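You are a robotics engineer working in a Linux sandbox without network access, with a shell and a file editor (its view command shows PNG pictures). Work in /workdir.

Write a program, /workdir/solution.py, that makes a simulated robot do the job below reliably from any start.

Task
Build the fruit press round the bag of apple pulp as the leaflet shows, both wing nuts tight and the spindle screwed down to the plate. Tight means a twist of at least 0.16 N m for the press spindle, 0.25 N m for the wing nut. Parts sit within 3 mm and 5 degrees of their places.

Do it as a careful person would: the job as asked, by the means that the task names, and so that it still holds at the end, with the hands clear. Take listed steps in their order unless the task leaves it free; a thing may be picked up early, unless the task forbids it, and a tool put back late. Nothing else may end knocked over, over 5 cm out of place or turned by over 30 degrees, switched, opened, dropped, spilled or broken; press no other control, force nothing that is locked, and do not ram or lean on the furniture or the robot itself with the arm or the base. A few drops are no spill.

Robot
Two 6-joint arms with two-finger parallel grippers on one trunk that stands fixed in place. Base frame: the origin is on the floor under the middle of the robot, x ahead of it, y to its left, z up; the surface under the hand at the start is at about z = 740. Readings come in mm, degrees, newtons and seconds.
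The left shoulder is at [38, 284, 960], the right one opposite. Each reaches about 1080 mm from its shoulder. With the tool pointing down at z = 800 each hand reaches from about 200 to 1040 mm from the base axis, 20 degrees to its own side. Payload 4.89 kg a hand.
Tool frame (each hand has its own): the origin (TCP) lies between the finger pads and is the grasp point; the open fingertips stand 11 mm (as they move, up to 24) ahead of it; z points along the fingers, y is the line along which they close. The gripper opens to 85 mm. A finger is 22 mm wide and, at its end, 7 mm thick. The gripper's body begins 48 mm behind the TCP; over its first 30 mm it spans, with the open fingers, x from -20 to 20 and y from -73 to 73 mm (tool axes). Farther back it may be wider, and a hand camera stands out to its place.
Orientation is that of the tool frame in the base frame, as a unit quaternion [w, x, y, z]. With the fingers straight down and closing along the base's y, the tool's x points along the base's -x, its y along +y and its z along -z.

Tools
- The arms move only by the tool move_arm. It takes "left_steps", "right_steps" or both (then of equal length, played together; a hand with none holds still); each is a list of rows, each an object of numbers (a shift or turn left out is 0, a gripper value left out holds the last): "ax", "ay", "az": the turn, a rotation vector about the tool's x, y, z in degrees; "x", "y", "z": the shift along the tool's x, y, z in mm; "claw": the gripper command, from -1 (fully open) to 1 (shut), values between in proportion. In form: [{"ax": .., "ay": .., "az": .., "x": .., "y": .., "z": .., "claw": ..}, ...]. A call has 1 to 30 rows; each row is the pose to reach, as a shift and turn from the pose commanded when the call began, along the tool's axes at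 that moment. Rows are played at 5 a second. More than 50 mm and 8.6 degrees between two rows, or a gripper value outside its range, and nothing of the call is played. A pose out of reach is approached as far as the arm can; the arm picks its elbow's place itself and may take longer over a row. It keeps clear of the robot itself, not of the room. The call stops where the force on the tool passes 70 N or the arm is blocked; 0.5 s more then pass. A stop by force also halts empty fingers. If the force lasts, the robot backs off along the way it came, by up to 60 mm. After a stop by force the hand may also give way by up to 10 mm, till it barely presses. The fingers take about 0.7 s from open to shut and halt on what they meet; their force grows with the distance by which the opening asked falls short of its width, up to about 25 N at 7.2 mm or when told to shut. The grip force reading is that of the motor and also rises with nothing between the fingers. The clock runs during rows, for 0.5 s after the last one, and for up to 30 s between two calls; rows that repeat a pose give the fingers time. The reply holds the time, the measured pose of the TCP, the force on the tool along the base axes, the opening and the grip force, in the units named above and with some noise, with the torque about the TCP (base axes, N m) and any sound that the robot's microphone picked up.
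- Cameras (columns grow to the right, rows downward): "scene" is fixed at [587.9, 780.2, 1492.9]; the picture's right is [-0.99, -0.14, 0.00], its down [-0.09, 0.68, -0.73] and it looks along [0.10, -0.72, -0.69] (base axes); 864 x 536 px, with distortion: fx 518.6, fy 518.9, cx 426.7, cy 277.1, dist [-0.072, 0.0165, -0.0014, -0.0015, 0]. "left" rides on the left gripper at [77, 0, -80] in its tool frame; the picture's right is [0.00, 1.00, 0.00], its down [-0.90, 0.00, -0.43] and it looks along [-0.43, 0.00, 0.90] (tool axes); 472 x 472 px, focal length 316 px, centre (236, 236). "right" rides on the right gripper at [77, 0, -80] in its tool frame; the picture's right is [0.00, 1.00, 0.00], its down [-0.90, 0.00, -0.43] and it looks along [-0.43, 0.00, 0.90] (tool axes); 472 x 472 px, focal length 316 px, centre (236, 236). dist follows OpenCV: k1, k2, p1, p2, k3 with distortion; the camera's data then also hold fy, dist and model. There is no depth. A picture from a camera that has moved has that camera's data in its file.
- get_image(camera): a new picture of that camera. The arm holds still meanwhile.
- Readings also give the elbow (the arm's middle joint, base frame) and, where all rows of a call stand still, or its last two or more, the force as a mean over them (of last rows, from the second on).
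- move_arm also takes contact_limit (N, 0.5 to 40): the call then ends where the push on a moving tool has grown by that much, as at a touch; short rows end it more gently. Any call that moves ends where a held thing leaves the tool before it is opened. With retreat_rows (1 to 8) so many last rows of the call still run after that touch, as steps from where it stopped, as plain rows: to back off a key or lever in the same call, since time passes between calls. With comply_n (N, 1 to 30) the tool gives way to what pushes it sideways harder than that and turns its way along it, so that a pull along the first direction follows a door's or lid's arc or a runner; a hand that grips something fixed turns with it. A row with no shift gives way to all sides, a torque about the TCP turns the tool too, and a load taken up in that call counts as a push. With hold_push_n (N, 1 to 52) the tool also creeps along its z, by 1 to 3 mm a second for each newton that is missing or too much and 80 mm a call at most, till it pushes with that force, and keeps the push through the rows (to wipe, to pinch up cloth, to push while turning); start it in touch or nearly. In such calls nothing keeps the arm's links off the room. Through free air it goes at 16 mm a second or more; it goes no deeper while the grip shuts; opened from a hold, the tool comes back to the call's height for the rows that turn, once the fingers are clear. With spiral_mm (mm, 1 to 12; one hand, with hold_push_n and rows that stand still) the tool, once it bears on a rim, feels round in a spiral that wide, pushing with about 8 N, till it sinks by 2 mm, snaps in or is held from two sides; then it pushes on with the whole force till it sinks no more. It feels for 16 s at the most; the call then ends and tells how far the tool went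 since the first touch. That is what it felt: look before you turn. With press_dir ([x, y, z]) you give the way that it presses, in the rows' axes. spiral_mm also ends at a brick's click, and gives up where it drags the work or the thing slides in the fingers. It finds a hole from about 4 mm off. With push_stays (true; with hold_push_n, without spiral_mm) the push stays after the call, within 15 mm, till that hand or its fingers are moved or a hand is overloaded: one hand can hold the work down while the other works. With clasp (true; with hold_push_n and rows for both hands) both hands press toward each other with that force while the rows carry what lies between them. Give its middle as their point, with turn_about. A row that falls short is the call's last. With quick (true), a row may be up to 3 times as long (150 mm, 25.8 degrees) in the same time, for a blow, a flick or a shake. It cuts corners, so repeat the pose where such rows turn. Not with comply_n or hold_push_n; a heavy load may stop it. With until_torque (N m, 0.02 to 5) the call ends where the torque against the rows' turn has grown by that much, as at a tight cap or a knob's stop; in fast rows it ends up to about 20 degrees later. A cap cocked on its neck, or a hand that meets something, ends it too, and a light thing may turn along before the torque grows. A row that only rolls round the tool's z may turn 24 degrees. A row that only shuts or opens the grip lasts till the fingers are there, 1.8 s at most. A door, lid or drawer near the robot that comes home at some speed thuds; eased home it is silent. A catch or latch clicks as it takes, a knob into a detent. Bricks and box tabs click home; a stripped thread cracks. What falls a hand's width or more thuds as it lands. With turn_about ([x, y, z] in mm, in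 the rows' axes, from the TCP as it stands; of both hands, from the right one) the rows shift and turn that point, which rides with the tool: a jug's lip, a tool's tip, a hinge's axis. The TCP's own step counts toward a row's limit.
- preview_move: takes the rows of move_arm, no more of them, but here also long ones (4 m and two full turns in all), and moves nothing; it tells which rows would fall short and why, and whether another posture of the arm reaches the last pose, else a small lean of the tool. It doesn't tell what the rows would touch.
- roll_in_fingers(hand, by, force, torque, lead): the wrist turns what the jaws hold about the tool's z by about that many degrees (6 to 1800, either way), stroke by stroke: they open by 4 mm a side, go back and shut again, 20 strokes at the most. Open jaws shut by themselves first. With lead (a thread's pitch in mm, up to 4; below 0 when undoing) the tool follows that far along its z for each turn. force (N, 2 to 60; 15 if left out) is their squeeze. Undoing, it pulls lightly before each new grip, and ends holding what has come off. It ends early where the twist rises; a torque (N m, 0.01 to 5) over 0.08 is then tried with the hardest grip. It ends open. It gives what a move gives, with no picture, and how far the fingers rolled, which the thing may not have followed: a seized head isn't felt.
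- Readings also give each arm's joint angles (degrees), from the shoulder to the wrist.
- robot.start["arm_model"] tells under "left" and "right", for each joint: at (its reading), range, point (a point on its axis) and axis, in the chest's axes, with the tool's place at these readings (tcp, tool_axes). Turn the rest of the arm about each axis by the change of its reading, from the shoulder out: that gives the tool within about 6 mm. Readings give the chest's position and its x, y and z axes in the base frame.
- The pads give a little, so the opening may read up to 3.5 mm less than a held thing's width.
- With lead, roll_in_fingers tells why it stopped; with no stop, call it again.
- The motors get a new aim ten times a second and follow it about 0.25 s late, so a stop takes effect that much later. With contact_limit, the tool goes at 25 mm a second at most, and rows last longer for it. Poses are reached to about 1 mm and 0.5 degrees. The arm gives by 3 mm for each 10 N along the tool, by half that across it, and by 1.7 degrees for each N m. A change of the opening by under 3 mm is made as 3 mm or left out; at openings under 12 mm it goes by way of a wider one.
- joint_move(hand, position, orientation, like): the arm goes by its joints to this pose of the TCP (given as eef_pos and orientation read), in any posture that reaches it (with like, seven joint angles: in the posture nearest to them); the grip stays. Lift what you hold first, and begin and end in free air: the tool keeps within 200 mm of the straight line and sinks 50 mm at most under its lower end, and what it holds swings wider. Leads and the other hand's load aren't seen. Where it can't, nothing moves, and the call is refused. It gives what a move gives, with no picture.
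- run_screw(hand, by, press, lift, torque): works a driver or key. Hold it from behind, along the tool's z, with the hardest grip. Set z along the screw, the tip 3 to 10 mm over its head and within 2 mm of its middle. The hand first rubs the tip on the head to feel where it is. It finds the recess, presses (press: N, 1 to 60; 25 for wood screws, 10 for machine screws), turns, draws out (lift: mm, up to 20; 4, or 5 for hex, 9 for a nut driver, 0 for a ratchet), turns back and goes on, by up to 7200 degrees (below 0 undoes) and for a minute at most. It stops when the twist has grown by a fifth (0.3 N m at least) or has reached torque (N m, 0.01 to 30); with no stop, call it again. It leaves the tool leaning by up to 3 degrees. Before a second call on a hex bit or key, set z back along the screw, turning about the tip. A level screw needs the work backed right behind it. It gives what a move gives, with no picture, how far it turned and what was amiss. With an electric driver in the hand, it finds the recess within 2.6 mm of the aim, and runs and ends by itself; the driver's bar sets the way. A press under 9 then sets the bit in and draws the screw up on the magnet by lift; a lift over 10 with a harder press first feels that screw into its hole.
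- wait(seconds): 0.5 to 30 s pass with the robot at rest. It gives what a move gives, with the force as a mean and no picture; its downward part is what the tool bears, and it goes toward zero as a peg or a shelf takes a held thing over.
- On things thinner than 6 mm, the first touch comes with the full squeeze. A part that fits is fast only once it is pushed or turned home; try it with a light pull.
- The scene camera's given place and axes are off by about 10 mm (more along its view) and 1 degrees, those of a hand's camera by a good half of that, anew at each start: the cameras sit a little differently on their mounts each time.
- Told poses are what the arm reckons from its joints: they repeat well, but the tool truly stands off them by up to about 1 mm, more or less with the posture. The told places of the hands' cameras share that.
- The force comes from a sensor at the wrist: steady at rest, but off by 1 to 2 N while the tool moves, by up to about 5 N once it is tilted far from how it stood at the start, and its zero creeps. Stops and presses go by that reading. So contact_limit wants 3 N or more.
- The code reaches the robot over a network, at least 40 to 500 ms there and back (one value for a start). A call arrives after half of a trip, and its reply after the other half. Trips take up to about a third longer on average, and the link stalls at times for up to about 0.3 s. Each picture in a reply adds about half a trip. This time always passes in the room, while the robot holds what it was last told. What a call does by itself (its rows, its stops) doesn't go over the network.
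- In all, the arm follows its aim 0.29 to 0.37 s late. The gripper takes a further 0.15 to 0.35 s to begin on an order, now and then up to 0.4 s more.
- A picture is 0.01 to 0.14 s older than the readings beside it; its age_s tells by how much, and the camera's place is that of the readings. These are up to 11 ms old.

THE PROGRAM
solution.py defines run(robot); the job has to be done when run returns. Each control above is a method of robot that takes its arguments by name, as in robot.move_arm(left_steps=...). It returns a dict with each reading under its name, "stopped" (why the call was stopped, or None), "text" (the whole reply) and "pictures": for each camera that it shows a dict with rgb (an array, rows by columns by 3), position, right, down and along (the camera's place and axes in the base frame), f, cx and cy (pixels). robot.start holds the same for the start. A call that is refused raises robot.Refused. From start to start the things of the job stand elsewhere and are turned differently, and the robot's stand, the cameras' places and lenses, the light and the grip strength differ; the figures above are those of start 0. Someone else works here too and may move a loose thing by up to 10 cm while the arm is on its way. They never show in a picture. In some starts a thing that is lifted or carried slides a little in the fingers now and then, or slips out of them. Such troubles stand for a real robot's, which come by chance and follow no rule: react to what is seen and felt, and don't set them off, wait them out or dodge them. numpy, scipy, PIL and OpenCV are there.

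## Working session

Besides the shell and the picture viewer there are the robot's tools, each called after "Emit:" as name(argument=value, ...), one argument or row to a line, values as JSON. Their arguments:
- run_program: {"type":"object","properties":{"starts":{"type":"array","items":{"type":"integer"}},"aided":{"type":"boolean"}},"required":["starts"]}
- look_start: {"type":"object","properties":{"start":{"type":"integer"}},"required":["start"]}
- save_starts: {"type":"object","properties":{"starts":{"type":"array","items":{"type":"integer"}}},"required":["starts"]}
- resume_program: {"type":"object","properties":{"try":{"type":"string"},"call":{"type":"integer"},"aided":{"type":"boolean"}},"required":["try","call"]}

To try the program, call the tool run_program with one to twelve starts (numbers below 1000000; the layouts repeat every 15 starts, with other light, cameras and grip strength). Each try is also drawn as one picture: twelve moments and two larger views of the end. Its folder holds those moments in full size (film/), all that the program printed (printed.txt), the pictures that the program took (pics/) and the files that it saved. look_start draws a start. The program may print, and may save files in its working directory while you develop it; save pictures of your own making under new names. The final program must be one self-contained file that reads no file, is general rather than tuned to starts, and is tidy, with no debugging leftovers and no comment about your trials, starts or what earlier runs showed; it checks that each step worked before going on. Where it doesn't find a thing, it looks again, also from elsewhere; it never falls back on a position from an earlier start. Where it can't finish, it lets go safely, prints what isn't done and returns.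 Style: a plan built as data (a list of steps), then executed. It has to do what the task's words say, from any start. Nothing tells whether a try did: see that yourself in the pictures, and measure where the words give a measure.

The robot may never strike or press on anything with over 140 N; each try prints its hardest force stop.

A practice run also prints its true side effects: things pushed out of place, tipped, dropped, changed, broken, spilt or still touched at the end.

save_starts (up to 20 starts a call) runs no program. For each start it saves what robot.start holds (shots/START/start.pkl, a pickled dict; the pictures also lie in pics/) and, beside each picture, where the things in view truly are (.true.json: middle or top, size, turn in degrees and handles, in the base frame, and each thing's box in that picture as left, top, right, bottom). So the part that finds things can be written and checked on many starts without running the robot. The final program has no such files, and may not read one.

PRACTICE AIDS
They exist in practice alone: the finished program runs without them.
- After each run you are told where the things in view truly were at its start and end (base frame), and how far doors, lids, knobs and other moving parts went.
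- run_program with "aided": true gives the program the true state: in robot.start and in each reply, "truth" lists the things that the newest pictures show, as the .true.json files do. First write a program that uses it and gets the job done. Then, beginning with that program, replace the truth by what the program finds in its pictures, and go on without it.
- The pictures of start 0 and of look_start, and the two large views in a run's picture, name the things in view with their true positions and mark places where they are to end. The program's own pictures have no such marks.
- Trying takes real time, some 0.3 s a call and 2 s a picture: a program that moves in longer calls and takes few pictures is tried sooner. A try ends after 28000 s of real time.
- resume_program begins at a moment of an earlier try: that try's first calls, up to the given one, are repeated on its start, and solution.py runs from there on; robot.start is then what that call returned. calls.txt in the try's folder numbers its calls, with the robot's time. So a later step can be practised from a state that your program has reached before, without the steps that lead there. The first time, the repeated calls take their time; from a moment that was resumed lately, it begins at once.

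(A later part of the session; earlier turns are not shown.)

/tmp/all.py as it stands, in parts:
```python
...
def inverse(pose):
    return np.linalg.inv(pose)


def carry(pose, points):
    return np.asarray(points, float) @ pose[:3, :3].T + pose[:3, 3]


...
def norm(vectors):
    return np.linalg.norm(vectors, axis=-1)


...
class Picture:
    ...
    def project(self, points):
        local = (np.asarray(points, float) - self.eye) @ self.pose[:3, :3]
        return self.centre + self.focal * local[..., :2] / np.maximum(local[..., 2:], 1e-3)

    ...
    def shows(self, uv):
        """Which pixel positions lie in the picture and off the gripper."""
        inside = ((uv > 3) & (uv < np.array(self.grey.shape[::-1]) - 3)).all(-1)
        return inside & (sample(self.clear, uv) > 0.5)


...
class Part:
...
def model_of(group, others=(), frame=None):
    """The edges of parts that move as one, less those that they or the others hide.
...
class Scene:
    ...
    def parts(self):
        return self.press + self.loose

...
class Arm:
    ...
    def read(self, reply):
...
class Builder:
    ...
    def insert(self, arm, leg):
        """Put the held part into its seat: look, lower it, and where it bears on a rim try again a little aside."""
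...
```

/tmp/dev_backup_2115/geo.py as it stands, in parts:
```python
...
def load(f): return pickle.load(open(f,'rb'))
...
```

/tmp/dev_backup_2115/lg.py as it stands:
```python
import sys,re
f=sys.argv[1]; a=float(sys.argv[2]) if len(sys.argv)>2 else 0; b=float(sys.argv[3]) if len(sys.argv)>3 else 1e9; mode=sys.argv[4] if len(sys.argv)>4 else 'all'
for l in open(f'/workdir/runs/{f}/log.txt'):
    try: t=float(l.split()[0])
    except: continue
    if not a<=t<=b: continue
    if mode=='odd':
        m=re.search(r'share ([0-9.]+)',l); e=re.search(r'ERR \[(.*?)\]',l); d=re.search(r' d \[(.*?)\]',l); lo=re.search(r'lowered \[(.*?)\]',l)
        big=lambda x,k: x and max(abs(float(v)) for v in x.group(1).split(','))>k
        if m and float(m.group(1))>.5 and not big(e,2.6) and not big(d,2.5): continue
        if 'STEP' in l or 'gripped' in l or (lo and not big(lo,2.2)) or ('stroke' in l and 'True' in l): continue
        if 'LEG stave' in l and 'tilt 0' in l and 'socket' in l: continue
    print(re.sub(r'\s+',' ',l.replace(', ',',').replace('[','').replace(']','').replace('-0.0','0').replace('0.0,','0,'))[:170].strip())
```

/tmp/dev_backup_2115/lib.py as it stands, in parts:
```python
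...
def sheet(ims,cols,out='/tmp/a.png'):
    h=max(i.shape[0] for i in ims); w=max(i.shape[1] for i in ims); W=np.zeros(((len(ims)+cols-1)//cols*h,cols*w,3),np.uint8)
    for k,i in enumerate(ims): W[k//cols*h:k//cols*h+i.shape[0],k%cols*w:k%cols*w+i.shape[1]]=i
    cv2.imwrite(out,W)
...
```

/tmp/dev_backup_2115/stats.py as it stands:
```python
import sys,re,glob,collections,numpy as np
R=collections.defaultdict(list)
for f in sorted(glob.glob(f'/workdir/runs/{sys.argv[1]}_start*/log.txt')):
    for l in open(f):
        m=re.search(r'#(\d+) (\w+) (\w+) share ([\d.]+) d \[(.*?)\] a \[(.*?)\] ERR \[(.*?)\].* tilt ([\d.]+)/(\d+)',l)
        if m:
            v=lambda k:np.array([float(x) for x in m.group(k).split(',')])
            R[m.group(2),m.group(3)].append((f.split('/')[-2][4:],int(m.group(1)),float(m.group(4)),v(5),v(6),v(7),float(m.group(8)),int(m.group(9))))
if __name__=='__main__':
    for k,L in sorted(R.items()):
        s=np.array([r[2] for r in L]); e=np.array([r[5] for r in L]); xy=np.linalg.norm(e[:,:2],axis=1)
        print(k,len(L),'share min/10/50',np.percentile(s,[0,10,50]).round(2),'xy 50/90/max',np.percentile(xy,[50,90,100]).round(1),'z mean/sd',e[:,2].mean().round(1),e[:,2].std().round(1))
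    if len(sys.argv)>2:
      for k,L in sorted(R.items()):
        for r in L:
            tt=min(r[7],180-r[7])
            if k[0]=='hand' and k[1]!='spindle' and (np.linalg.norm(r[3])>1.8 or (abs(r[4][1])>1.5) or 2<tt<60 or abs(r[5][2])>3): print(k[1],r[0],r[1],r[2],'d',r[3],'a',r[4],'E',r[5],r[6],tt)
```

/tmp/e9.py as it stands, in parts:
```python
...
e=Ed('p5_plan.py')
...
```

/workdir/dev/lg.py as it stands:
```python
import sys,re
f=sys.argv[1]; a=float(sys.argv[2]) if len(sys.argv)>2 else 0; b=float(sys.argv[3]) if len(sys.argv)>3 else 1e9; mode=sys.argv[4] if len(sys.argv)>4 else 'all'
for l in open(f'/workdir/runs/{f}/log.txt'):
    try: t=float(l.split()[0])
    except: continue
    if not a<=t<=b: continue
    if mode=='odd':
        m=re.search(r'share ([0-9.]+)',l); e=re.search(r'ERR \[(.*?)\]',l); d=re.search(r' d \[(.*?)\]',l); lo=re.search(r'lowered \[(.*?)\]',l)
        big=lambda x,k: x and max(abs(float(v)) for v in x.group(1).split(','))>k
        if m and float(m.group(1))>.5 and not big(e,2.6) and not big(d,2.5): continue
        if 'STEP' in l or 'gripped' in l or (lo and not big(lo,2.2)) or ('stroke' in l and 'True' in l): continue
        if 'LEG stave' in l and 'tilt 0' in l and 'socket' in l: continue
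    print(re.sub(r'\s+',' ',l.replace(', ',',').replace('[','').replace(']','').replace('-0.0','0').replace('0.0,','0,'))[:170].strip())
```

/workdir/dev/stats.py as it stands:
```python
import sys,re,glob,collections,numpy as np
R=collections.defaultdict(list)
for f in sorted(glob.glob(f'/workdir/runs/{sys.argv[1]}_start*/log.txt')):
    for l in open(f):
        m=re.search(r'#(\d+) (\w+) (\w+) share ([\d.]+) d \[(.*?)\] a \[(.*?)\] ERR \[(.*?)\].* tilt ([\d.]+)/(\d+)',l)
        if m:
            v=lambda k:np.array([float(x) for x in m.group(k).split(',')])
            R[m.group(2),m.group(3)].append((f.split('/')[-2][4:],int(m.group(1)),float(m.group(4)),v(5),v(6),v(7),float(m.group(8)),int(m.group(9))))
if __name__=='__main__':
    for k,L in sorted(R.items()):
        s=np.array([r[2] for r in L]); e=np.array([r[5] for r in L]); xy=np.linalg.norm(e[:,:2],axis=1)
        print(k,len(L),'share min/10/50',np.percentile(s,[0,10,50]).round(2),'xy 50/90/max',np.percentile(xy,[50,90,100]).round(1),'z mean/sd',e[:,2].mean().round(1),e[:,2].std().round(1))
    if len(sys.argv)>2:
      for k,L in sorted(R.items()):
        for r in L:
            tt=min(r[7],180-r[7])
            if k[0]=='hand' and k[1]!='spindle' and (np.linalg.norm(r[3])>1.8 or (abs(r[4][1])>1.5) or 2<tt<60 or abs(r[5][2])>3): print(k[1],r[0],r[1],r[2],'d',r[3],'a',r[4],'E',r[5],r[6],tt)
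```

```bash
cd /workdir; python dev/stats.py 026; for s in 16 17 23; do echo == $s; grep -B5 -A2 "TROUBLE" runs/026_start$s/log.txt | cut -c1-190; done
```

```text
('final', 'beam') 11 share min/10/50 [0.56 0.8  0.84] xy 50/90/max [1.  1.4 1.7] z mean/sd -0.7 0.5
('final', 'hoop') 11 share min/10/50 [0.68 0.68 0.74] xy 50/90/max [1.  1.2 1.3] z mean/sd 0.1 0.4
('final', 'nut') 22 share min/10/50 [0.5  0.52 0.76] xy 50/90/max [0.8 1.5 2. ] z mean/sd -0.9 0.6
('final', 'plate') 11 share min/10/50 [0.52 0.59 0.67] xy 50/90/max [1.7 2.3 2.4] z mean/sd -1.0 0.3
('final', 'spindle') 11 share min/10/50 [0.81 0.82 0.86] xy 50/90/max [0.9 1.1 1.1] z mean/sd -0.4 0.5
('hand', 'beam') 26 share min/10/50 [0.61 0.62 0.68] xy 50/90/max [0.9 1.8 3. ] z mean/sd -0.2 1.0
('hand', 'hoop') 24 share min/10/50 [0.5  0.69 0.8 ] xy 50/90/max [0.9 1.4 1.5] z mean/sd -0.4 0.9
('hand', 'nut') 61 share min/10/50 [0.55 0.64 0.76] xy 50/90/max [0.8 1.3 1.6] z mean/sd -0.0 0.8
('hand', 'plate') 24 share min/10/50 [0.48 0.53 0.68] xy 50/90/max [0.6 1.2 1.4] z mean/sd 0.3 0.8
('hand', 'spindle') 22 share min/10/50 [0.72 0.74 0.83] xy 50/90/max [0.8 2.3 2.5] z mean/sd 1.2 0.7
('hand', 'stave') 203 share min/10/50 [0.33 0.62 0.81] xy 50/90/max [0.9 1.5 4.5] z mean/sd -0.3 1.3
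('part', 'bag') 26 share min/10/50 [0.18 0.52 0.66] xy 50/90/max [ 0.7  1.4 63.2] z mean/sd 0.9 0.7
('part', 'beam') 26 share min/10/50 [0.19 0.76 0.88] xy 50/90/max [ 0.8  1.6 53.8] z mean/sd -0.3 0.6
('part', 'hoop') 25 share min/10/50 [0.62 0.7  0.75] xy 50/90/max [0.8 1.3 1.5] z mean/sd -0.5 0.5
('part', 'nut') 112 share min/10/50 [0.   0.62 0.83] xy 50/90/max [ 0.8  1.3 52.1] z mean/sd -0.3 0.5
('part', 'plate') 25 share min/10/50 [0.04 0.68 0.76] xy 50/90/max [ 0.8  2.2 90.4] z mean/sd -0.5 0.6
('part', 'spindle') 44 share min/10/50 [0.75 0.83 0.89] xy 50/90/max [0.9 1.4 1.8] z mean/sd 0.4 0.8
('part', 'stave') 204 share min/10/50 [0.59 0.78 0.89] xy 50/90/max [1.  1.5 5. ] z mean/sd 0.0 0.5
('press', 'beam') 33 share min/10/50 [0.41 0.54 0.79] xy 50/90/max [0.7 1.4 2.3] z mean/sd -0.0 0.3
('press', 'pan') 391 share min/10/50 [0.09 0.58 0.72] xy 50/90/max [ 1.1  2.  25.9] z mean/sd -0.4 0.6
== 16
    80 PULL left [858.5, 64.5, 740.0] -59.95 -> [768.5, 54.5, 740.0] -59.95 w 16
   122    #25 press pan share 0.76 d [-0.5, -0.6, 0.2] a [0.0, 0.0, -0.3] ERR [0.1, -0.3, 0.2] y-0 tilt 0.0/0
   127    gripped 16.0 of 16 at [-0.1, -0.3, 0.4] F [0.1, 0.0, 0.0]
   133    pulled [12.0, 4.5, -0.2] 0.89 19.2
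   136    #26 press pan share 0.13 d [3.0, 1.8, 0.1] a [0.0, 0.0, -1.4] ERR [-11.4, -1.4, 0.1] y-12 tilt 0.0/0
   136 TROUBLE the press is not where it was | look_at_press < pull_pan < bring_pan
   221 SURVEY missing [] cpu 58.03 pan(785,61,801) hoo(977,418,747) pla(957,-161,752) bag(780,-185,778) bea(647,-142,748) spi(984,-351,817) sta(833,251,745) sta(949,279,787) sta(834,370,787)
   221 STEP bring the pan within reach call 112 cpu 58
--
   288 PULL left [771.5, 58.2, 740.0] -52.52 -> [771.5, 58.2, 740.0] -62.52 w 16
   301    #55 press pan share 0.31 d [1.0, 0.6, 0.2] a [0.0, 0.0, -0.7] ERR [0.3, 0.6, 0.2] y-7 tilt 0.0/0
   306    gripped 17.9 of 16 at [0.6, -0.1, 0.6] F [0.1, -0.8, 0.5]
   309    pulled [7.6, 3.2, 0.7] 0.61 20.4
   312    #56 press pan share 0.20 d [-1.6, 3.2, -0.1] a [0.0, 0.0, 0.6] ERR [1.0, 10.9, -0.1] y-13 tilt 0.0/0
   312 TROUBLE the press is not where it was | look_at_press < pull_pan < bring_pan
   394 SURVEY missing [] cpu 93.14 pan(768,53,801) hoo(977,418,747) pla(957,-161,752) bag(780,-185,778) bea(647,-142,748) spi(984,-351,817) sta(833,251,745) sta(834,370,787) sta(777,466,786)
   394 STEP bring the pan within reach call 192 cpu 93
== 17
    75 PULL left [872.3, 142.5, 740.0] -27.2 -> [772.3, 172.5, 740.0] -27.2 w 16
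   112    #25 press pan share 0.61 d [-0.6, -0.8, 0.5] a [0.0, 0.0, -0.0] ERR [1.0, -0.4, 0.5] y-0 tilt 0.0/0
   118    gripped 15.5 of 16 at [0.5, -0.0, 0.1] F [0.2, 0.2, 0.2]
   124    pulled [13.0, 0.1, 0.1] 0.58 18.8
   127    #26 press pan share 0.23 d [2.8, -2.7, -0.1] a [0.0, 0.0, 0.1] ERR [-8.4, 8.0, -0.1] y-8 tilt 0.0/0
   127 TROUBLE the press is not where it was | look_at_press < pull_pan < bring_pan
   203 SURVEY missing [] cpu 58.83 pan(788,161,801) hoo(994,511,747) pla(944,-83,752) bag(816,-96,778) bea(763,-336,748) spi(1047,-155,817) sta(812,460,750) sta(794,355,786) sta(904,309,787)
   203 STEP bring the pan within reach call 111 cpu 59
--
   690    #96 part hoop share 0.77 d [1.2, -0.0, -0.7] a [-0.1, -0.0, 0.3] ERR [0.6, -0.1, -0.7] tilt 0.1/0
   690    accept? [1.2, -0.0] [-0.7] 0.11 0
   690 STEP put the plate on the bag call 368 cpu 73
   690 LEG plate right tilt 12 w 30 [944.2, -83.0, 740.0] -> the plate on the bag
   701    #97 part plate share 0.04 d [4.6, 1.6, 0.0] a [0.0, -0.0, -0.3] ERR [-60.2, -67.4, -0.5] tilt 0.0/0
   701 TROUBLE the plate is not where it should be | look_at < take < carry_out < fit
   781 SURVEY missing [] cpu 87.24 pan(773,169,801) pla(1011,-14,752) bea(763,-336,748) spi(1047,-154,817) nut(649,-143,749) nut(682,-65,749)
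   781 STEP put the plate on the bag call 424 cpu 87
== 23
   186 STEP put the bag in the pan call 73 cpu 42
   186 LEG bag right tilt 12 w 57 [786.9, -317.6, 745.8] -> the bag in the pan
   200    #29 part bag share 0.82 d [-0.1, -0.1, 0.4] a [0.0, -0.1, 0.2] ERR [-0.2, 0.3, 1.2] y1 tilt 0.1/0
   208    gripped 57.2 of 57 at [-0.1, -0.0, -0.2] F [0.4, -0.5, 0.6]
   215    #30 press pan share 0.09 d [-1.0, 1.2, 0.3] a [0.0, 0.0, -1.4] ERR [-13.4, -7.8, 0.3] y-13 tilt 0.0/0
   215 TROUBLE the press is not where it was | look_at_press < line_up < insert < carry_out < fit
   228    lowered [0.5, -0.2, -0.0] True F [0.3, -0.5, -1.8]
   326 SURVEY missing [] cpu 65.45 pan(752,-6,801) hoo(942,295,747) pla(942,-225,752) bag(787,-318,778) bea(660,-379,748) spi(912,-426,817) sta(645,198,786) sta(737,432,786) sta(694,406,786)
```

```bash
cd /workdir; cat dev/p2_edges.py | sed -n 1,206p
```

```text
# ---------------------------------------------------------------- pictures and edge fitting

CAMERA_MOUNT = shift(77, 0, -80) @ turn(-Y * 25.5) @ turn(Z * 90)


def sample(image, uv):
    """Bilinear values of an image at pixel positions (the first pixel's middle is 0.5, 0.5)."""
    uv = np.clip(np.nan_to_num(np.asarray(uv, np.float32)), -50, 4000) - 0.5
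    flat = uv.reshape(-1, 2)
    rows = -(-len(flat) // 512)
    grid = np.zeros((max(rows, 1) * 512, 2), np.float32)
    grid[:len(flat)] = flat
    values = cv2.remap(image, grid.reshape(-1, 512, 2), None, cv2.INTER_LINEAR, borderMode=cv2.BORDER_REPLICATE)
    return values.reshape(-1, *image.shape[2:])[:len(flat)].reshape(uv.shape[:-1] + image.shape[2:])


class Picture:
    """One hand camera picture with the camera's pose."""

    def __init__(self, rgb, pose, focal, centre, tint=None):
        self.rgb = np.asarray(rgb, np.float32)
        self.grey = self.rgb.mean(2)
        self.pose, self.focal, self.centre, self.tint = pose, focal, np.asarray(centre, float), tint
        self.clear = np.ones(self.grey.shape, np.float32)

    @property
    def eye(self):
        return self.pose[:3, 3]

    def project(self, points):
        local = (np.asarray(points, float) - self.eye) @ self.pose[:3, :3]
        return self.centre + self.focal * local[..., :2] / np.maximum(local[..., 2:], 1e-3)

    def rays(self, uv):
        flat = (np.asarray(uv, float) - self.centre) / self.focal
        return unit(np.concatenate([flat, np.ones_like(flat[..., :1])], -1) @ self.pose[:3, :3].T)

    def shows(self, uv):
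        """Which pixel positions lie in the picture and off the gripper."""
        inside = ((uv > 3) & (uv < np.array(self.grey.shape[::-1]) - 3)).all(-1)
        return inside & (sample(self.clear, uv) > 0.5)


ANY, BRIGHT, DARK, WARM, RIDGE = range(5)


class Edges:
    """Sample points on a model's edges: place, direction, the way out, and what the inner side looks like."""

    def __init__(self):
        self.points, self.along, self.out = np.zeros((3, 0, 3))
        self.kind = np.zeros(0, int)

    def add(self, points, along, out, kind, keep=True):
        points = np.atleast_2d(points)
        keep = np.broadcast_to(keep, len(points))
        self.points = np.vstack([self.points, points[keep]])
        self.along = np.vstack([self.along, np.broadcast_to(along, points.shape)[keep]])
        self.out = np.vstack([self.out, np.broadcast_to(out, points.shape)[keep]])
        self.kind = np.r_[self.kind, np.broadcast_to(kind, len(points))[keep]]

    def line(self, a, b, count, out, kind):
        self.add(np.linspace(a, b, count), unit(np.subtract(b, a, dtype=float)), out, kind)

    def ring(self, centre, radius, count, kind, keep=None):
        """A level circle; `keep` picks points from their places and outward directions."""
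        out = heading(np.arange(count) * 360.0 / count)
        points = np.asarray(centre, float) + radius * out
        self.add(points, np.cross(Z, out), out, kind, True if keep is None else keep(points, out))


def match_edges(picture, edges, pose, reach):
    """For each model point the nearest fitting picture edge: its pixel, the normal, and whether one was found."""
    points = carry(pose, edges.points)
    uv = picture.project(points)
    along = unit(picture.project(points + 0.1 * edges.along @ pose[:3, :3].T) - uv)
    normal = np.stack([-along[:, 1], along[:, 0]], 1)
    outward = ((picture.project(points + 0.1 * edges.out @ pose[:3, :3].T) - uv) * normal).sum(1)
    normal *= np.where(outward < 0, -1, 1)[:, None]
    steps = np.arange(-reach - 3.5, reach + 3.51, 0.25)
    across = uv[:, None] + normal[:, None] * steps[:, None]
    profile = np.mean([sample(picture.rgb, across + along[:, None] * k) for k in (-1, 0, 1)], 0)
    slope = ndimage.gaussian_filter1d(profile, 3, axis=1, order=1) * 4
    crest = ndimage.gaussian_filter1d(profile[..., :2].mean(2), 4, axis=1, order=2) * -16
    answers = [norm(slope) / np.sqrt(3), -slope.mean(2), slope.mean(2), slope[..., 1] - slope[..., 0], crest]
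    answer = np.choose(edges.kind[:, None], answers)
    peak = np.zeros(answer.shape, bool)
    peak[:, 1:-1] = (answer[:, 1:-1] >= answer[:, :-2]) & (answer[:, 1:-1] > answer[:, 2:]) & (answer[:, 1:-1] > 2.5)
    merit = np.where(peak & (abs(steps) <= reach), np.sqrt(abs(answer)) * np.exp(-0.5 * (steps / reach) ** 2), 0)
    best, row = np.clip(merit.argmax(1), 1, len(steps) - 2), np.arange(len(uv))
    before, at, after = answer[row, best - 1], answer[row, best], answer[row, best + 1]
    offset = steps[best] + 0.25 * np.clip(0.5 * (before - after) / np.minimum(before - 2 * at + after, -1e-6), -1, 1)
    shown = picture.shows(uv) & picture.shows(uv + 2 * normal) & picture.shows(uv - 2 * normal)
    return uv + normal * offset[:, None], normal, shown & (merit.max(1) > 0), shown


LEVEL = (5.0, 5.0, 0.0, 0.0, 0.0, 10.0)
LEVEL_ROUND = (5.0, 5.0, 0.0, 0.0, 0.0, 0.0)


def nudge(pose, change):
    return pose @ shift(*change[:3]) @ turn(change[3:])


def fit_edges(pictures, model, pose, freedom=LEVEL, reaches=(4, 3, 2, 1.5)):
    """Move a model till its edges lie on the pictures' edges.

    `model` gives the edges for an eye in the model's frame; `freedom` is how far each of the six
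    coordinates may be expected to be off. Returns the pose and the share of the edges that was found.
    """
    freedom = np.array(freedom, float)
    free = np.flatnonzero(freedom)
    change = np.zeros(6)
    share = 0.0
    for reach in reaches:
        here = nudge(pose, change)
        found, shown = [], 0
        for picture in pictures:
            edges = model(carry(inverse(here), picture.eye))
            if len(edges.points):
                uv, normal, hit, seen = match_edges(picture, edges, here, reach)
                found.append((picture, edges.points[hit], uv[hit], normal[hit]))
                shown += seen.sum()
        if sum(len(entry[1]) for entry in found) < 8:
            return here, 0.0

        def misses(values):
            moved = nudge(pose, values)
            return np.concatenate([((p.project(carry(moved, points)) - uv) * normal).sum(1) for p, points, uv, normal in found])

        for _ in range(4):
            miss = misses(change)
            slopes = np.stack([(misses(change + 0.01 * np.eye(6)[k]) - miss) / 0.01 for k in free], 1)
            weight = 1 / (1 + (miss / (0.25 * reach)) ** 2)
            stiffness = slopes.T @ (slopes * weight[:, None]) + np.diag(1 / freedom[free] ** 2)
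            change[free] -= np.linalg.solve(stiffness, slopes.T @ (miss * weight) + change[free] / freedom[free] ** 2)
        share = float((abs(misses(change)) < 0.8).sum() / max(shown, 1))
    return nudge(pose, change), share


def fits_better(picture, edges, pose, rival):
    """By how much a pose fits a picture better than its rival, judged by those edges alone that tell the two apart."""
    shares = []
    for one, other in ((pose, rival), (rival, pose)):
        uv, normal, hit, shown = match_edges(picture, edges, one, 1.5)
        here, there = picture.project(carry(one, edges.points)), picture.project(carry(other, edges.points))
        telling = shown & (abs(((there - here) * normal).sum(1)) > 2.5)
        shares.append((telling & hit & (abs(((uv - here) * normal).sum(1)) < 1)).sum() / (telling.sum() + 4))
    return shares[0] - shares[1]


def pad_edges(_eye):
    """The edges of the two open finger pads in the tool frame."""
    edges = Edges()
    for side in (-1, 1):
        face = side * 42.6
        edges.line([-11, face, -24.2], [-11, face, 4], 24, -side * Y, DARK)
        edges.line([-5, face, 11], [7, face, 11], 8, Z, DARK)
        edges.line([11, face + side * 1.37, -24.2], [11, face + side * 1.37, 6], 20, side * Y, DARK)
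        edges.line([11, face + side * 6.52, -24.2], [11, face + side * 6.52, -8], 12, -side * Y, DARK)
        edges.line([-11, face + side * 0.4, -26.24], [-11, face + side * 1.2, -26.24], 2, -Z, DARK)
    return edges


def find_mount(shots):
    """The camera's true pose on the tool, from where the open pads stand in its pictures."""
    picture = Picture(np.median([shot["rgb"] for shot in shots], 0), CAMERA_MOUNT, shots[0]["f"], (shots[0]["cx"], shots[0]["cy"]))
    span = 36
    grey = np.pad(cv2.GaussianBlur(np.minimum(picture.grey, 110), (0, 0), 1.2), 2 * span, mode="edge")
    edges = pad_edges(None)
    guesses = []
    for depth, roll in itertools.product(range(-16, 17, 2), (-1.2, 0, 1.2)):
        picture.pose = nudge(CAMERA_MOUNT, [0, 0, depth, 0, 0, roll])
        uv = picture.project(edges.points)
        out = unit(picture.project(edges.points + 0.1 * edges.out) - uv)
        score = 0
        for sign in (1, -1):
            for u, v in np.round(uv + 2.5 * sign * out + span).astype(int):
                score = score + sign * grey[v:v + 2 * span + 1, u:u + 2 * span + 1]
        down, right = np.array(np.unravel_index(score.argmax(), score.shape)) - span
        guesses.append((score.max(), [-0.32 * right, -0.32 * down, depth, 0, 0, roll]))
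    picture.pose = nudge(CAMERA_MOUNT, max(guesses)[1])
    tool, share = fit_edges([picture], pad_edges, np.eye(4), (8, 8, 8, 3, 3, 3), (5, 4, 3, 2, 1.5, 1.2))
    return inverse(tool) @ picture.pose, share


SOCKET_RADIUS, SOCKET_TOP, PAN_FLOOR, PAN_RADIUS = 53.0, 65.1, 50.0, 85.3


def socket_pose(pan, number):
    """Where a stave's foot stands in this socket: x along its width, y across it."""
    return pan @ turn(Z * (22.5 + 45 * number)) @ shift(SOCKET_RADIUS, 0, PAN_FLOOR) @ turn(Z * 90)


def pan_edges(eye):
    edges = Edges()
    for number in range(8):
        mouth = socket_pose(np.eye(4), number) @ shift(z=SOCKET_TOP - PAN_FLOOR)
        for side in (-1, 1):
            edges.line(*carry(mouth, [[-12.5, side * 6.5, 0], [12.5, side * 6.5, 0]]), 6, mouth[:3, 1], RIDGE)
            edges.line(*carry(mouth, [[side * 16.6, -2.3, 0], [side * 16.6, 2.3, 0]]), 2, mouth[:3, 0], RIDGE)
    edges.ring([0, 0, 61.5], PAN_RADIUS, 72, WARM,
               lambda points, out: (((points - eye) * out).sum(1) > 0) & (abs(out[:, 1]) > 0.24) & (out[:, 1] > -0.97))
    return edges
```

```bash
cd /workdir; cat dev/p4_see.py
```

```text
# ---------------------------------------------------------------- finding the parts

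@dataclass(eq=False)
class Part:
    kind: str
    pose: np.ndarray


def marks_of(kind, eye):
    """The edges of a part that a camera at the eye can expect to see, in the part's frame."""
    edges = pan_edges(eye) if kind == "pan" else Edges()
    for solid in SHAPES[kind][{"pan": 5, "spindle": 2}.get(kind, 0):]:
        solid.outline(eye, edges)
    if kind == "spindle":
        edges.ring([0, 0, 97.5], 8, 24, ANY)
        edges.ring([0, 0, 95.3], 9.9, 24, ANY)
        for side in unit(np.cross(Z, eye)) * [[-1], [1]]:
            edges.line(5.7 * side + 40 * Z, 5.7 * side + 76 * Z, 6, side, ANY)
    if kind == "beam":
        for side in (-1, 1):
            edges.ring([side * POST, 0, 15], 4.75, 10, ANY)
    return edges


def model_of(group, others=(), frame=None):
    """The edges of parts that move as one, less those that they or the others hide.

    They are given in `frame`, or else in the frame of the first part.
    """
    frame = group[0].pose if frame is None else frame
    near = [other for other in others if other not in group and norm(other.pose[:3, 3] - frame[:3, 3]) < 260]
    places = {part: inverse(frame) @ part.pose for part in [*group, *near]}

    def model(eye):
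        edges = Edges()
        for part in group:
            place = places[part]
            marks = marks_of(part.kind, carry(inverse(place), eye))
            shown = np.arange(len(marks.points))
            for other, other_place in places.items():
                slack = -0.5 if other not in group else 1.5 if other.kind == "pan" else 0.4
                points, lens = carry(inverse(other_place) @ place, marks.points), carry(inverse(other_place), eye)
                for solid in SHAPES[other.kind]:
                    shown = shown[~solid.hides(lens, points[shown], slack)]
            edges.add(carry(place, marks.points[shown]), marks.along[shown] @ place[:3, :3].T, marks.out[shown] @ place[:3, :3].T, marks.kind[shown])
        return edges
    return model


def mask_gripper(picture, mount, opening):
    """Mark the pixels that the fingers cover."""
    onboard = Picture(picture.rgb, mount, picture.focal, picture.centre)
    for solid in finger_solids(round(opening)):
        cv2.fillConvexPoly(picture.clear, cv2.convexHull(onboard.project(solid.corners).clip(-3000, 3000).astype(np.int32)), 0)
    picture.clear[-32:] = 0


def table_tint(pictures):
    """The table's red and blue against its green in one camera, as logarithms."""
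    pixels = np.log(np.vstack([picture.rgb[:300:4, ::4].reshape(-1, 3) for picture in pictures]) + 4)
    tints = pixels[:, [0, 2]] - pixels[:, 1:2]
    return np.median(tints[(tints < -0.08).all(1)], 0)


def colour_maps(picture):
    """For each colour, where the picture shows it."""
    pixels = np.log(cv2.GaussianBlur(picture.rgb, (0, 0), 0.6) + 4)
    red, blue = np.moveaxis(pixels[..., [0, 2]] - pixels[..., 1:2] - picture.tint, 2, 0)
    green = (red < 0.12) & (abs(blue) < 0.12)
    light = pixels.mean(2) - np.median(pixels[..., 1][green] if green.sum() > 500 else pixels[..., 1])
    return {"green": green, "not green": ~green, "white": (red > 0.1) & (red < 0.34) & (blue > 0.08) & (light > -0.25),
            "wood": (red > 0.18) & (red < 0.56) & (blue < 0.04) & (blue > -0.4) & (light > -0.6) & ((blue < -0.1) | (light > -0.3)),
            "orange": (red > 0.6) | ((red > 0.45) & (blue > -0.06) & (light > -0.3)),
            "brown": (red > 0.28) & (red < 0.65) & (blue > -0.1) & (light < -0.3)}


CELL, CORNER, CELLS = 1.5, np.array([540.0, -750.0]), (440, 1120)


def lying(height, middle, tilt=90.0, roll=0.0):
    """The pose of a part on its side: the point of its axis at `middle` lies this high over the origin."""
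    return shift(z=height) @ turn(X * tilt) @ turn(Z * roll) @ shift(z=-middle)


@dataclass
class Look:
    """How a kind of part may lie, and the colours of level cuts through it there."""
    kind: str
    rest: np.ndarray
    period: float
    cuts: tuple
    freedom: tuple = LEVEL


LOOKS = [Look("pan", np.eye(4), 360, ((48, "orange"),)),
         Look("hoop", np.eye(4), 0, ((15.5, "white"),), LEVEL_ROUND),
         Look("plate", np.eye(4), 0, ((12.5, "wood"), (42.5, "white")), LEVEL_ROUND),
         Look("bag", shift(z=3), 180, ((60, "wood"),), (5, 5, 3, 0, 0, 10)),
         Look("beam", np.eye(4), 180, ((14.5, "orange"),)),
         Look("spindle", shift(z=6), 180, ((94, "brown"), (102.5, "white"))),
         Look("stave", np.eye(4), 180, ((91.5, "wood"), (75, "wood"), (2, "wood")), (5, 5, 5, 0, 0, 10)),
         Look("stave", shift(z=8), 180, ((99.5, "wood"), (85, "wood"), (30, "wood")), (5, 5, 5, 0, 0, 10)),
         Look("nut", np.eye(4), 180, ((11.5, "white"), (19.5, "white"))),
         Look("stave", lying(5, 46), 180, ((9.5, "wood"),), (5, 5, 5, 5, 20, 10)),
         Look("stave", lying(15, 46, roll=90), 180, ((29, "wood"), (15, "wood")), (5, 5, 3, 2, 0, 10)),
         Look("nut", lying(7.5, 10, 98), 360, ((7.5, "white"),), (5, 5, 1, 2, 10, 20)),
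         Look("spindle", lying(8, 48.5, 87), 360, ((9, "not green"),), (5, 5, 2, 1, 3, 10)),
         Look("bag", lying(28.5, 33), 360, ((40, "wood"),), (5, 5, 3, 3, 3, 10))]
COUNTS = {"stave": 8, "nut": 2}
COLOURS = {"pan": {"orange"}, "beam": {"orange"}, "hoop": {"white"}, "nut": {"white"}, "bag": {"wood"}, "stave": {"wood"},
           "plate": {"wood", "white"}, "spindle": {"brown", "white"}}


class Survey:
    """What a set of pictures from above says about level cuts through the work table."""

    def __init__(self, pictures):
        self.pictures = pictures
        self.colours = [colour_maps(picture) for picture in pictures]
        pixels = np.stack(np.meshgrid(*[np.arange(n) + 0.5 for n in pictures[0].grey.shape[::-1]]), -1)
        self.weights = [np.float32(np.clip((-picture.rays(pixels)[..., 2] - 0.55) / 0.25, 0, 1) * picture.clear) for picture in pictures]
        self.green = self.cut(0, "green")
        _, labels, stats, _ = cv2.connectedComponentsWithStats(cv2.erode(np.uint8(self.green > 0.6), np.ones((3, 3))))
        self.table = np.zeros(CELLS, np.uint8)
        cv2.fillConvexPoly(self.table, cv2.convexHull(cv2.findNonZero(np.uint8(labels == 1 + stats[1:, 4].argmax()))), 1)

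    def cut(self, height, colour):
        """For each cell at this height over the table, the share of the pictures that show the colour there."""
        total = np.zeros((*CELLS, 2), np.float32)
        for picture, colours, weight in zip(self.pictures, self.colours, self.weights):
            frame = np.stack([Y * CELL, X * CELL, np.r_[CORNER, TABLE + height] - picture.eye], 1)
            lens = np.array([[picture.focal, 0, picture.centre[0] - 0.5], [0, picture.focal, picture.centre[1] - 0.5], Z])
            total += cv2.warpPerspective(np.dstack([colours[colour] * weight, weight]), lens @ picture.pose[:3, :3].T @ frame,
                                         CELLS[::-1], flags=cv2.INTER_LINEAR | cv2.WARP_INVERSE_MAP)
        return total[..., 0] / np.maximum(total[..., 1], 0.6)

    def guesses(self, look, count):
        """Frames on the table at which the cuts agree best with the look, each with its score."""
        solids = SHAPES[look.kind]
        radius = max(norm(carry(look.rest, solid.corners)[:, :2]).max() for solid in solids)
        span = np.arange(-int(radius / CELL) - 7, int(radius / CELL) + 8) * CELL
        best, best_yaw = np.zeros((2, *CELLS), np.float32)
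        stencils = []
        for height, colour in look.cuts:
            cells = carry(inverse(look.rest), np.stack(np.meshgrid(span, span, [height], indexing="ij"), -1)[:, :, 0])
            inside = np.float32(np.any([solid.holds(cells, 0.3) for solid in solids], 0))
            around = cv2.dilate(inside, disc(5)) - cv2.dilate(inside, disc(1))
            stencils.append((self.cut(height, colour), inside / inside.sum() - around / around.sum()))
        for yaw in np.arange(0, look.period or 1, min(15, 260 / radius)):
            spin = cv2.getRotationMatrix2D((len(span) // 2,) * 2, yaw, 1)
            score = np.mean([cv2.filter2D(cut, -1, cv2.warpAffine(stencil, spin, stencil.shape)) for cut, stencil in stencils], 0)
            best_yaw[score > best] = yaw
            best = np.maximum(best, score)
        best *= self.table
        rows, columns = np.nonzero((best == cv2.dilate(best, disc(6))) & (best > 0.15))
        peaks = sorted(zip(best[rows, columns], rows, columns), reverse=True)[:count]
        return [(score, stand(*(CORNER + CELL * np.array([i, j])), TABLE, best_yaw[i, j])) for score, i, j in peaks]

    def views_of(self, pose, count=6):
        """The pictures that show a place from nearest."""
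        place = pose[:3, 3]
        showing = [picture for picture in self.pictures if picture.shows(picture.project(place))]
        return sorted(showing, key=lambda picture: norm(picture.eye - place))[:count]

    def fitted(self, part, frame, freedom, known):
        """Move a part onto its edges in the pictures; tells the share of them that was found."""
        views = self.views_of(frame)
        for reaches in ((6, 4, 3), (3, 2, 1.5)):
            pose, share = fit_edges(views, model_of([part], known, frame), frame, freedom, reaches)
            part.pose, frame = pose @ inverse(frame) @ part.pose, pose
        return share

    def find(self, kind, count, known):
        """Up to `count` parts of this kind that are not among the known ones."""
        found = []
        for look in (look for look in LOOKS if look.kind == kind):
            for score, frame in self.guesses(look, 2 * COUNTS.get(kind, 1) + 3):
                part = Part(kind, frame @ look.rest)
                if score > 0.2 and not any(overlap(part, other) > 0.5 for other in known):
                    share = self.fitted(part, frame, look.freedom, known)
                    if share > 0.4 and score * share > 0.16:
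                        found.append((share + 0.5 * score, part))
        parts = []
        for _, part in sorted(found, key=lambda entry: -entry[0]):
            if len(parts) < count and not any(overlap(part, other) > 0.15 for other in parts + known):
                parts.append(part)
        return parts

    def find_press(self, press):
        """The pose of a partly built press: near where it was, or else where the pan shows now."""
        before, options = press[0].pose, []
        model = model_of(press)
        for guess in [before] + [guess for _, guess in self.guesses(LOOKS[0], 2)]:
            guess = stand(*guess[:2, 3], TABLE, yaw_of(before) + wrap(yaw_of(guess) - yaw_of(before), 180))
            options.append(fit_edges(self.views_of(guess), model, guess, LEVEL, (8, 6, 4, 3, 2, 1.5)))
            if options[-1][1] > 0.45:
                break
        return max(options, key=lambda option: option[1])[0]

    def find_near(self, seat, known):
        """A part that lies in this place, or a little over or beside it; or None."""
        views, best, best_share = self.views_of(seat.pose), None, 0.4
        model = model_of([seat], known)
        for offset in [(0, 0, z) for z in (0, 8, 16, 24)] + [(*heading(angle)[:2] * 7, z) for angle in range(0, 360, 60) for z in (0, 20)]:
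            pose, share = fit_edges(views, model, seat.pose @ shift(*offset), (5, 5, 5, 4, 4, 8), (6, 4, 3, 2, 1.5))
            if share > best_share + 0.05:
                best, best_share = Part(seat.kind, pose), share
            if best_share > 0.7:
                break
        return best

    def mark_strays(self, kind, known):
        """Add the colour "stray": a colour of this kind where no known part accounts for it; where one may hide it, it counts in part."""
        for picture, colours in zip(self.pictures, self.colours):
            hidden, explained = silhouette(picture, known), silhouette(picture, [part for part in known if COLOURS[kind] & COLOURS[part.kind]])
            stray = np.any([colours[name] for name in COLOURS[kind]], 0) & ~explained
            colours["stray"] = np.float32(np.maximum(stray, 0.35 * (hidden & ~colours["green"])))

    def search(self, kind, known, fixtures):
        """A part that rests anyhow on the table, the known parts or the fixtures; or None.

        Its shape is fitted into the stray colour first, and then to the edges.
        """
        self.mark_strays(kind, known)
        low = height_map(known)
        high = np.maximum(low, fixtures)
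        ceiling, best, level = cv2.dilate(high, np.ones((41, 41))) + 30, *np.zeros((2, *CELLS), np.float32)
        for height in range(6, 210, 12):
            cut = cv2.GaussianBlur(self.cut(height, "stray"), (0, 0), 2) * ((low < height) & (height < ceiling)) - 0.2 * (fixtures > 0)
            level[cut > best + 0.02] = height
            best = np.maximum(best, cut)
        best *= cv2.erode(self.table, disc(3)) * (cv2.dilate(fixtures, np.ones((61, 61))) < 45)
        found = []
        for _ in range(10):
            i, j = np.unravel_index(best.argmax(), CELLS)
            if best[i, j] < 0.5:
                break
            cv2.circle(best, (int(j), int(i)), 30, 0, -1)
            seed = np.r_[CORNER + CELL * np.array([i, j]), TABLE + level[i, j]]
            anyhow = self.shape_at(kind, seed, low, high)
            level_poses = [self.shape_at(kind, seed, low, high, look.rest) for look in LOOKS if look.kind == kind]
            for pose in level_poses + [anyhow @ turn(Z * roll) for roll in (0, 30, -30, 90)]:
                part = Part(kind, pose)
                share = self.fitted(part, middle_of(part), (5, 5, 5, 10, 10, 10), known)
                if carry(part.pose, skin_of(kind, 5))[:, 2].min() > TABLE - 5 and not any(overlap(part, other) > 0.15 for other in known):
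                    found.append((share, part))
            if any(share > 0.7 for share, _ in found):
                break
        share, part = max(found, key=lambda entry: entry[0], default=(0, None))
        return part if share > 0.55 else None

    def shape_at(self, kind, seed, low, high, rest=None):
        """The pose near a point in which a part, borne at a height between two maps, is most covered by the stray colour.

        It is bred from random poses: from all, or from those that differ from `rest` by a level turn.
        """
        random, count, axes = np.random.default_rng(0), 2400 if rest is None else 480, np.ones(3) if rest is None else Z
        middle = skin_of(kind, 4).mean(0)
        points = random.choice(skin_of(kind, 4), 90) - middle
        views = [(picture, cv2.GaussianBlur(self.colours[self.pictures.index(picture)]["stray"], (0, 0), 1.2)) for picture in self.views_of(shift(*seed))]
        turns = Rotation.random(count, random_state=0)
        if rest is not None:
            turns = Rotation.from_rotvec(np.outer(random.uniform(0, 2 * np.pi, count), Z)) * Rotation.from_matrix(rest[:3, :3])
        places = seed - turns.apply(0.8 * random.choice(points, count))
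        for spread in np.geomspace(8, 0.7, 9):
            clouds = places[:, None] + points @ turns.as_matrix().transpose(0, 2, 1)
            rise = np.clip(0, *[(TABLE + heights[cells_of(clouds)] - clouds[..., 2]).max(1) + slack for heights, slack in ((low, -2), (high, 0))])
            scores = np.mean([sample(stray, picture.project(clouds + rise[:, None, None] * Z)).mean(1) for picture, stray in views], 0)
            parents = np.tile(np.argsort(-scores)[:count // 12], 12)
            jitter = random.normal(0, spread, (2, count, 3)) * (np.arange(count) >= count // 12)[:, None]
            places = (places + rise[:, None] * Z)[parents] + 0.6 * jitter[0]
            turns = Rotation.from_rotvec(jitter[1] * axes / norm(points).max()) * turns[parents]
        return shift(*places[0]) @ turn(turns[0].as_rotvec(degrees=True)) @ shift(*-middle)

    def clutter(self, parts):
        """Heights over the table of what is neither bare table nor one of the parts."""
        unknown = np.uint8(self.green < 0.15) & self.table
        for part in parts:
            if part.kind != "spindle" or lean_of(part.pose) > 20:
                unknown[cv2.dilate(np.uint8(height_map([part]) > 0), disc(8 if part.kind == "pan" else 3)) > 0] = 0
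        unknown = np.uint8(ndimage.binary_fill_holes(cv2.morphologyEx(unknown, cv2.MORPH_OPEN, disc(3))))
        count, labels, stats, _ = cv2.connectedComponentsWithStats(unknown)
        white, depth = self.cut(15, "white"), cv2.distanceTransform(unknown, cv2.DIST_L2, 3) * CELL
        heights = np.zeros(CELLS, np.float32)
        for label in range(1, count):
            cells, area = labels == label, stats[label, 4] * CELL ** 2
            if area > 30000 or stats[label, 1] + stats[label, 3] > CELLS[0] - 10:
                heights[cells] = np.minimum(25 + 1.5 * depth[cells], 300)
            else:
                heights[cells] = 23 if area > 14000 or white[cells].mean() > 0.4 else 41
        return heights


def disc(radius):
    return cv2.getStructuringElement(cv2.MORPH_ELLIPSE, (2 * radius + 1,) * 2)


@functools.lru_cache(maxsize=None)
def skin_of(kind, step):
    return np.vstack([solid.skin(step) for solid in SHAPES[kind]])


def middle_of(part):
    """A level frame in the middle of a part."""
    return shift(*carry(part.pose, skin_of(part.kind, 5)).mean(0))


def silhouette(picture, parts):
    """The pixels that the parts cover."""
    covered = np.zeros(picture.grey.shape, np.uint8)
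    for part in parts:
        uv = picture.project(carry(part.pose, skin_of(part.kind, 2))).astype(int)
        uv = uv[((uv >= 0) & (uv < covered.shape[::-1])).all(1)]
        covered[uv[:, 1], uv[:, 0]] = 1
    return cv2.dilate(covered, disc(3)) > 0


def overlap(part, other):
    """The share of a part's surface that lies inside another part."""
    if norm(part.pose[:3, 3] - other.pose[:3, 3]) > 250:
        return 0.0
    points = carry(inverse(other.pose) @ part.pose, skin_of(part.kind, 6))
    return float(np.any([solid.holds(points, 1.0) for solid in SHAPES[other.kind]], 0).mean())


def cells_of(points):
    """Row and column of the map cells under these points."""
    index = np.round((points[..., :2] - CORNER) / CELL).astype(int)
    return index[..., 0].clip(0, CELLS[0] - 1), index[..., 1].clip(0, CELLS[1] - 1)


def height_map(parts):
    """The height of the parts over each cell of the table."""
    heights = np.zeros(CELLS, np.float32)
    for part in parts:
        points = carry(part.pose, skin_of(part.kind, 2))
        np.maximum.at(heights, cells_of(points), points[:, 2] - TABLE)
    return cv2.morphologyEx(heights, cv2.MORPH_CLOSE, np.ones((2, 2)))
```

```bash
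cd /workdir; python dev/lg.py 026_start16 220 400 all | head -30; for s in 23 27 26; do echo == $s; grep "STEP" runs/026_start$s/log.txt | awk '{if(NR>1)printf "%s:%d ", n, $1-t; t=$1; n=$3 substr($4,1,1) substr($5,1,3)} END{print ""}'; done
```

```text
221 SURVEY missing cpu 58.03 pan(785,61,801) hoo(977,418,747) pla(957,-161,752) bag(780,-185,778) bea(647,-142,748) spi(984,-351,817) sta(833,251,745) sta(949,279,787) s
221 STEP bring the pan within reach call 112 cpu 58
252 PULL left 787.4,62.6,740.0 -48.54 -> 767.4,52.6,740.0 -58.54 w 16
258 #51 press pan share 0.73 d -0.5,-0.6,0.3 a 0,0,-0.4 ERR 0.1,-0.8,0.3 y-1 tilt 0.0/0
264 gripped 16.0 of 16 at -0.4,-0.4,0.5 F -0.1,-0.3,0.2
266 pulled 11.3,9.8,-0.3 0.74 19.6
270 #52 press pan share 0.26 d 6.6,2.7,-0.8 a 0,0,2.6 ERR -3.6,1.0,-0.8 y-7 tilt 0.0/0
270 PULL left 779.8,60.9,740.0 -54.8 -> 759.8,50.9,740.0 -54.8 w 16
276 #53 press pan share 0.55 d 3.1,-0.2,0.2 a 0,0,4.2 ERR -0.1,0.4,0.2 y-3 tilt 0.0/0
282 gripped 16.4 of 16 at 0.1,-0.4,0.2 F -0.1,-0.4,0.2
284 pulled 12.2,9.1,-0.1 0.74 18.9
288 #54 press pan share 0.33 d 7.3,2.2,-0.1 a 0,0,1.9 ERR -0.7,-0.1,-0.1 y-7 tilt 0.0/0
288 PULL left 771.5,58.2,740.0 -52.52 -> 771.5,58.2,740.0 -62.52 w 16
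301 #55 press pan share 0.31 d 1.0,0.6,0.2 a 0,0,-0.7 ERR 0.3,0.6,0.2 y-7 tilt 0.0/0
306 gripped 17.9 of 16 at 0.6,-0.1,0.6 F 0.1,-0.8,0.5
309 pulled 7.6,3.2,0.7 0.61 20.4
312 #56 press pan share 0.20 d -1.6,3.2,-0.1 a 0,0,0.6 ERR 1.0,10.9,-0.1 y-13 tilt 0.0/0
312 TROUBLE the press is not where it was | look_at_press < pull_pan < bring_pan
394 SURVEY missing cpu 93.14 pan(768,53,801) hoo(977,418,747) pla(957,-161,752) bag(780,-185,778) bea(647,-142,748) spi(984,-351,817) sta(833,251,745) sta(834,370,787) s
394 STEP bring the pan within reach call 192 cpu 93
== 23
findtpar:94 bringtpan:92 puttbag:140 puttbag:62 puts1:57 puts2:43 puts3:40 puts4:44 puts5:38 puts6:40 puts7:39 puts8:65 putthoo:34 puttpla:42 puttbea:96 putwnut:49 tightenwnut:222 putwnut:80 tightenwnut:231 puttspi:48 tightentspi:204 
== 27
findtpar:91 bringtpan:53 puttbag:45 puts1:34 puts2:53 puts3:33 puts4:35 puts5:44 puts6:36 puts7:37 puts8:42 putthoo:39 puttpla:43 puttbea:125 puttbea:55 putwnut:40 tightenwnut:247 putwnut:100 tightenwnut:251 puttspi:50 tightentspi:214 
== 26
findtpar:88 bringtpan:0 puttbag:72 puts1:41 puts2:43 puts3:107 puts3:63 puts4:43 puts5:37 puts6:38 puts7:40 puts8:54 putthoo:37 puttpla:40 puttbea:50 putwnut:116 putwnut:91 tightenwnut:233 putwnut:82 tightenwnut:227 puttspi:53 tightentspi:210 
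```

```bash
cd /workdir; cat > /tmp/w1.py <<'E'
import sys; sys.path.insert(0,'/workdir/dev'); from lib import *
ims=[]
for f in sys.argv[1:]:
    d=load(glob.glob(f'/workdir/runs/{f}')[0]); p=d['pic']; parts=[Part(*q) for q in d['parts']]; group=[parts[i] for i in d['group']]
    fr=group[0].pose; e=model_of(group,parts,fr)(carry(inverse(fr),p.eye)); 
    im=cv2.resize(np.uint8(p.rgb[...,::-1]),None,fx=1.4,fy=1.4)
    for P,c in ((fr,(0,255,255)),(d['change']@fr,(255,0,0))):
        uv=p.project(carry(P,e.points)); 
        for q in uv[p.shows(uv)]*1.4: cv2.circle(im,(int(q[0]),int(q[1])),1,c,-1)
    ims.append(im)
sheet(ims,2)
E
python /tmp/w1.py 026_start21/looks/084_press.pkl 026_start21/looks/085_press.pkl; python - <<'E'
import sys; sys.argv=['x','026']; exec(open('/workdir/dev/stats.py').read().split("if __name__")[0])
for k in (('press','pan'),('press','beam')):
  for r in R[k]:
    if np.linalg.norm(r[5][:2])>2.4 or r[2]<0.45: print(k[1],r[0],r[1],r[2],'d',r[3],'a',r[4][2],'E',r[5])
E
```

```text
pan start13 83 0.69 d [-0.3  1.5 -0.9] a 0.0 E [ 0.8  2.5 -0.9]
pan start13 84 0.73 d [-0.1  0.2 -0.9] a 0.0 E [ 0.7  2.7 -0.9]
pan start14 58 0.77 d [ 0.1 -0.1 -1.5] a -0.0 E [ 1.5  1.9 -1.5]
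pan start14 73 0.77 d [ 0.1  0.9 -1.2] a 0.1 E [ 1.9  1.8 -1.2]
pan start14 74 0.77 d [-0.4  0.1 -1.5] a -0.2 E [ 1.5  1.9 -1.5]
pan start14 78 0.77 d [ 0.4  0.  -1.5] a -0.3 E [ 0.9  2.3 -1.5]
pan start16 26 0.13 d [3.  1.8 0.1] a -1.4 E [-11.4  -1.4   0.1]
pan start16 52 0.26 d [ 6.6  2.7 -0.8] a 2.6 E [-3.6  1.  -0.8]
pan start16 54 0.33 d [ 7.3  2.2 -0.1] a 1.9 E [-0.7 -0.1 -0.1]
pan start16 55 0.31 d [1.  0.6 0.2] a -0.7 E [0.3 0.6 0.2]
pan start16 56 0.2 d [-1.6  3.2 -0.1] a 0.6 E [ 1.  10.9 -0.1]
pan start16 82 0.43 d [ 0.  -1.5 -0.4] a 3.5 E [ 2.6  2.3 -0.4]
pan start17 26 0.23 d [ 2.8 -2.7 -0.1] a 0.1 E [-8.4  8.  -0.1]
pan start19 54 0.82 d [-0.7  0.7 -1. ] a -0.3 E [-0.7  2.3 -1. ]
pan start19 72 0.44 d [1.6 0.5 0.6] a 0.0 E [0.3 0.7 0.6]
pan start20 84 0.68 d [ 1.1 -0.6 -0.1] a 0.0 E [ 2.7 -0.5 -0.1]
pan start21 85 0.47 d [ 0.7 -3.2  0.4] a 0.0 E [ 0.8 -3.9  0.4]
pan start21 187 0.19 d [ 0.7 -1.7  0. ] a 0.2 E [ -8.9 -23.9   0. ]
pan start21 212 0.2 d [-0.8  1.5  0. ] a -0.6 E [-10.5 -20.3   0. ]
pan start21 237 0.21 d [ 1.  -2.2 -0.1] a 0.3 E [ -8.8 -24.4  -0.1]
pan start23 28 0.29 d [0.8 0.1 0.2] a 0.7 E [-12.4  -8.9   0.2]
pan start23 30 0.09 d [-1.   1.2  0.3] a -1.4 E [-13.4  -7.8   0.3]
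beam start14 149 0.41 d [-1.4  1.7 -0.3] a -0.0 E [ 0.6  1.3 -0.3]
```

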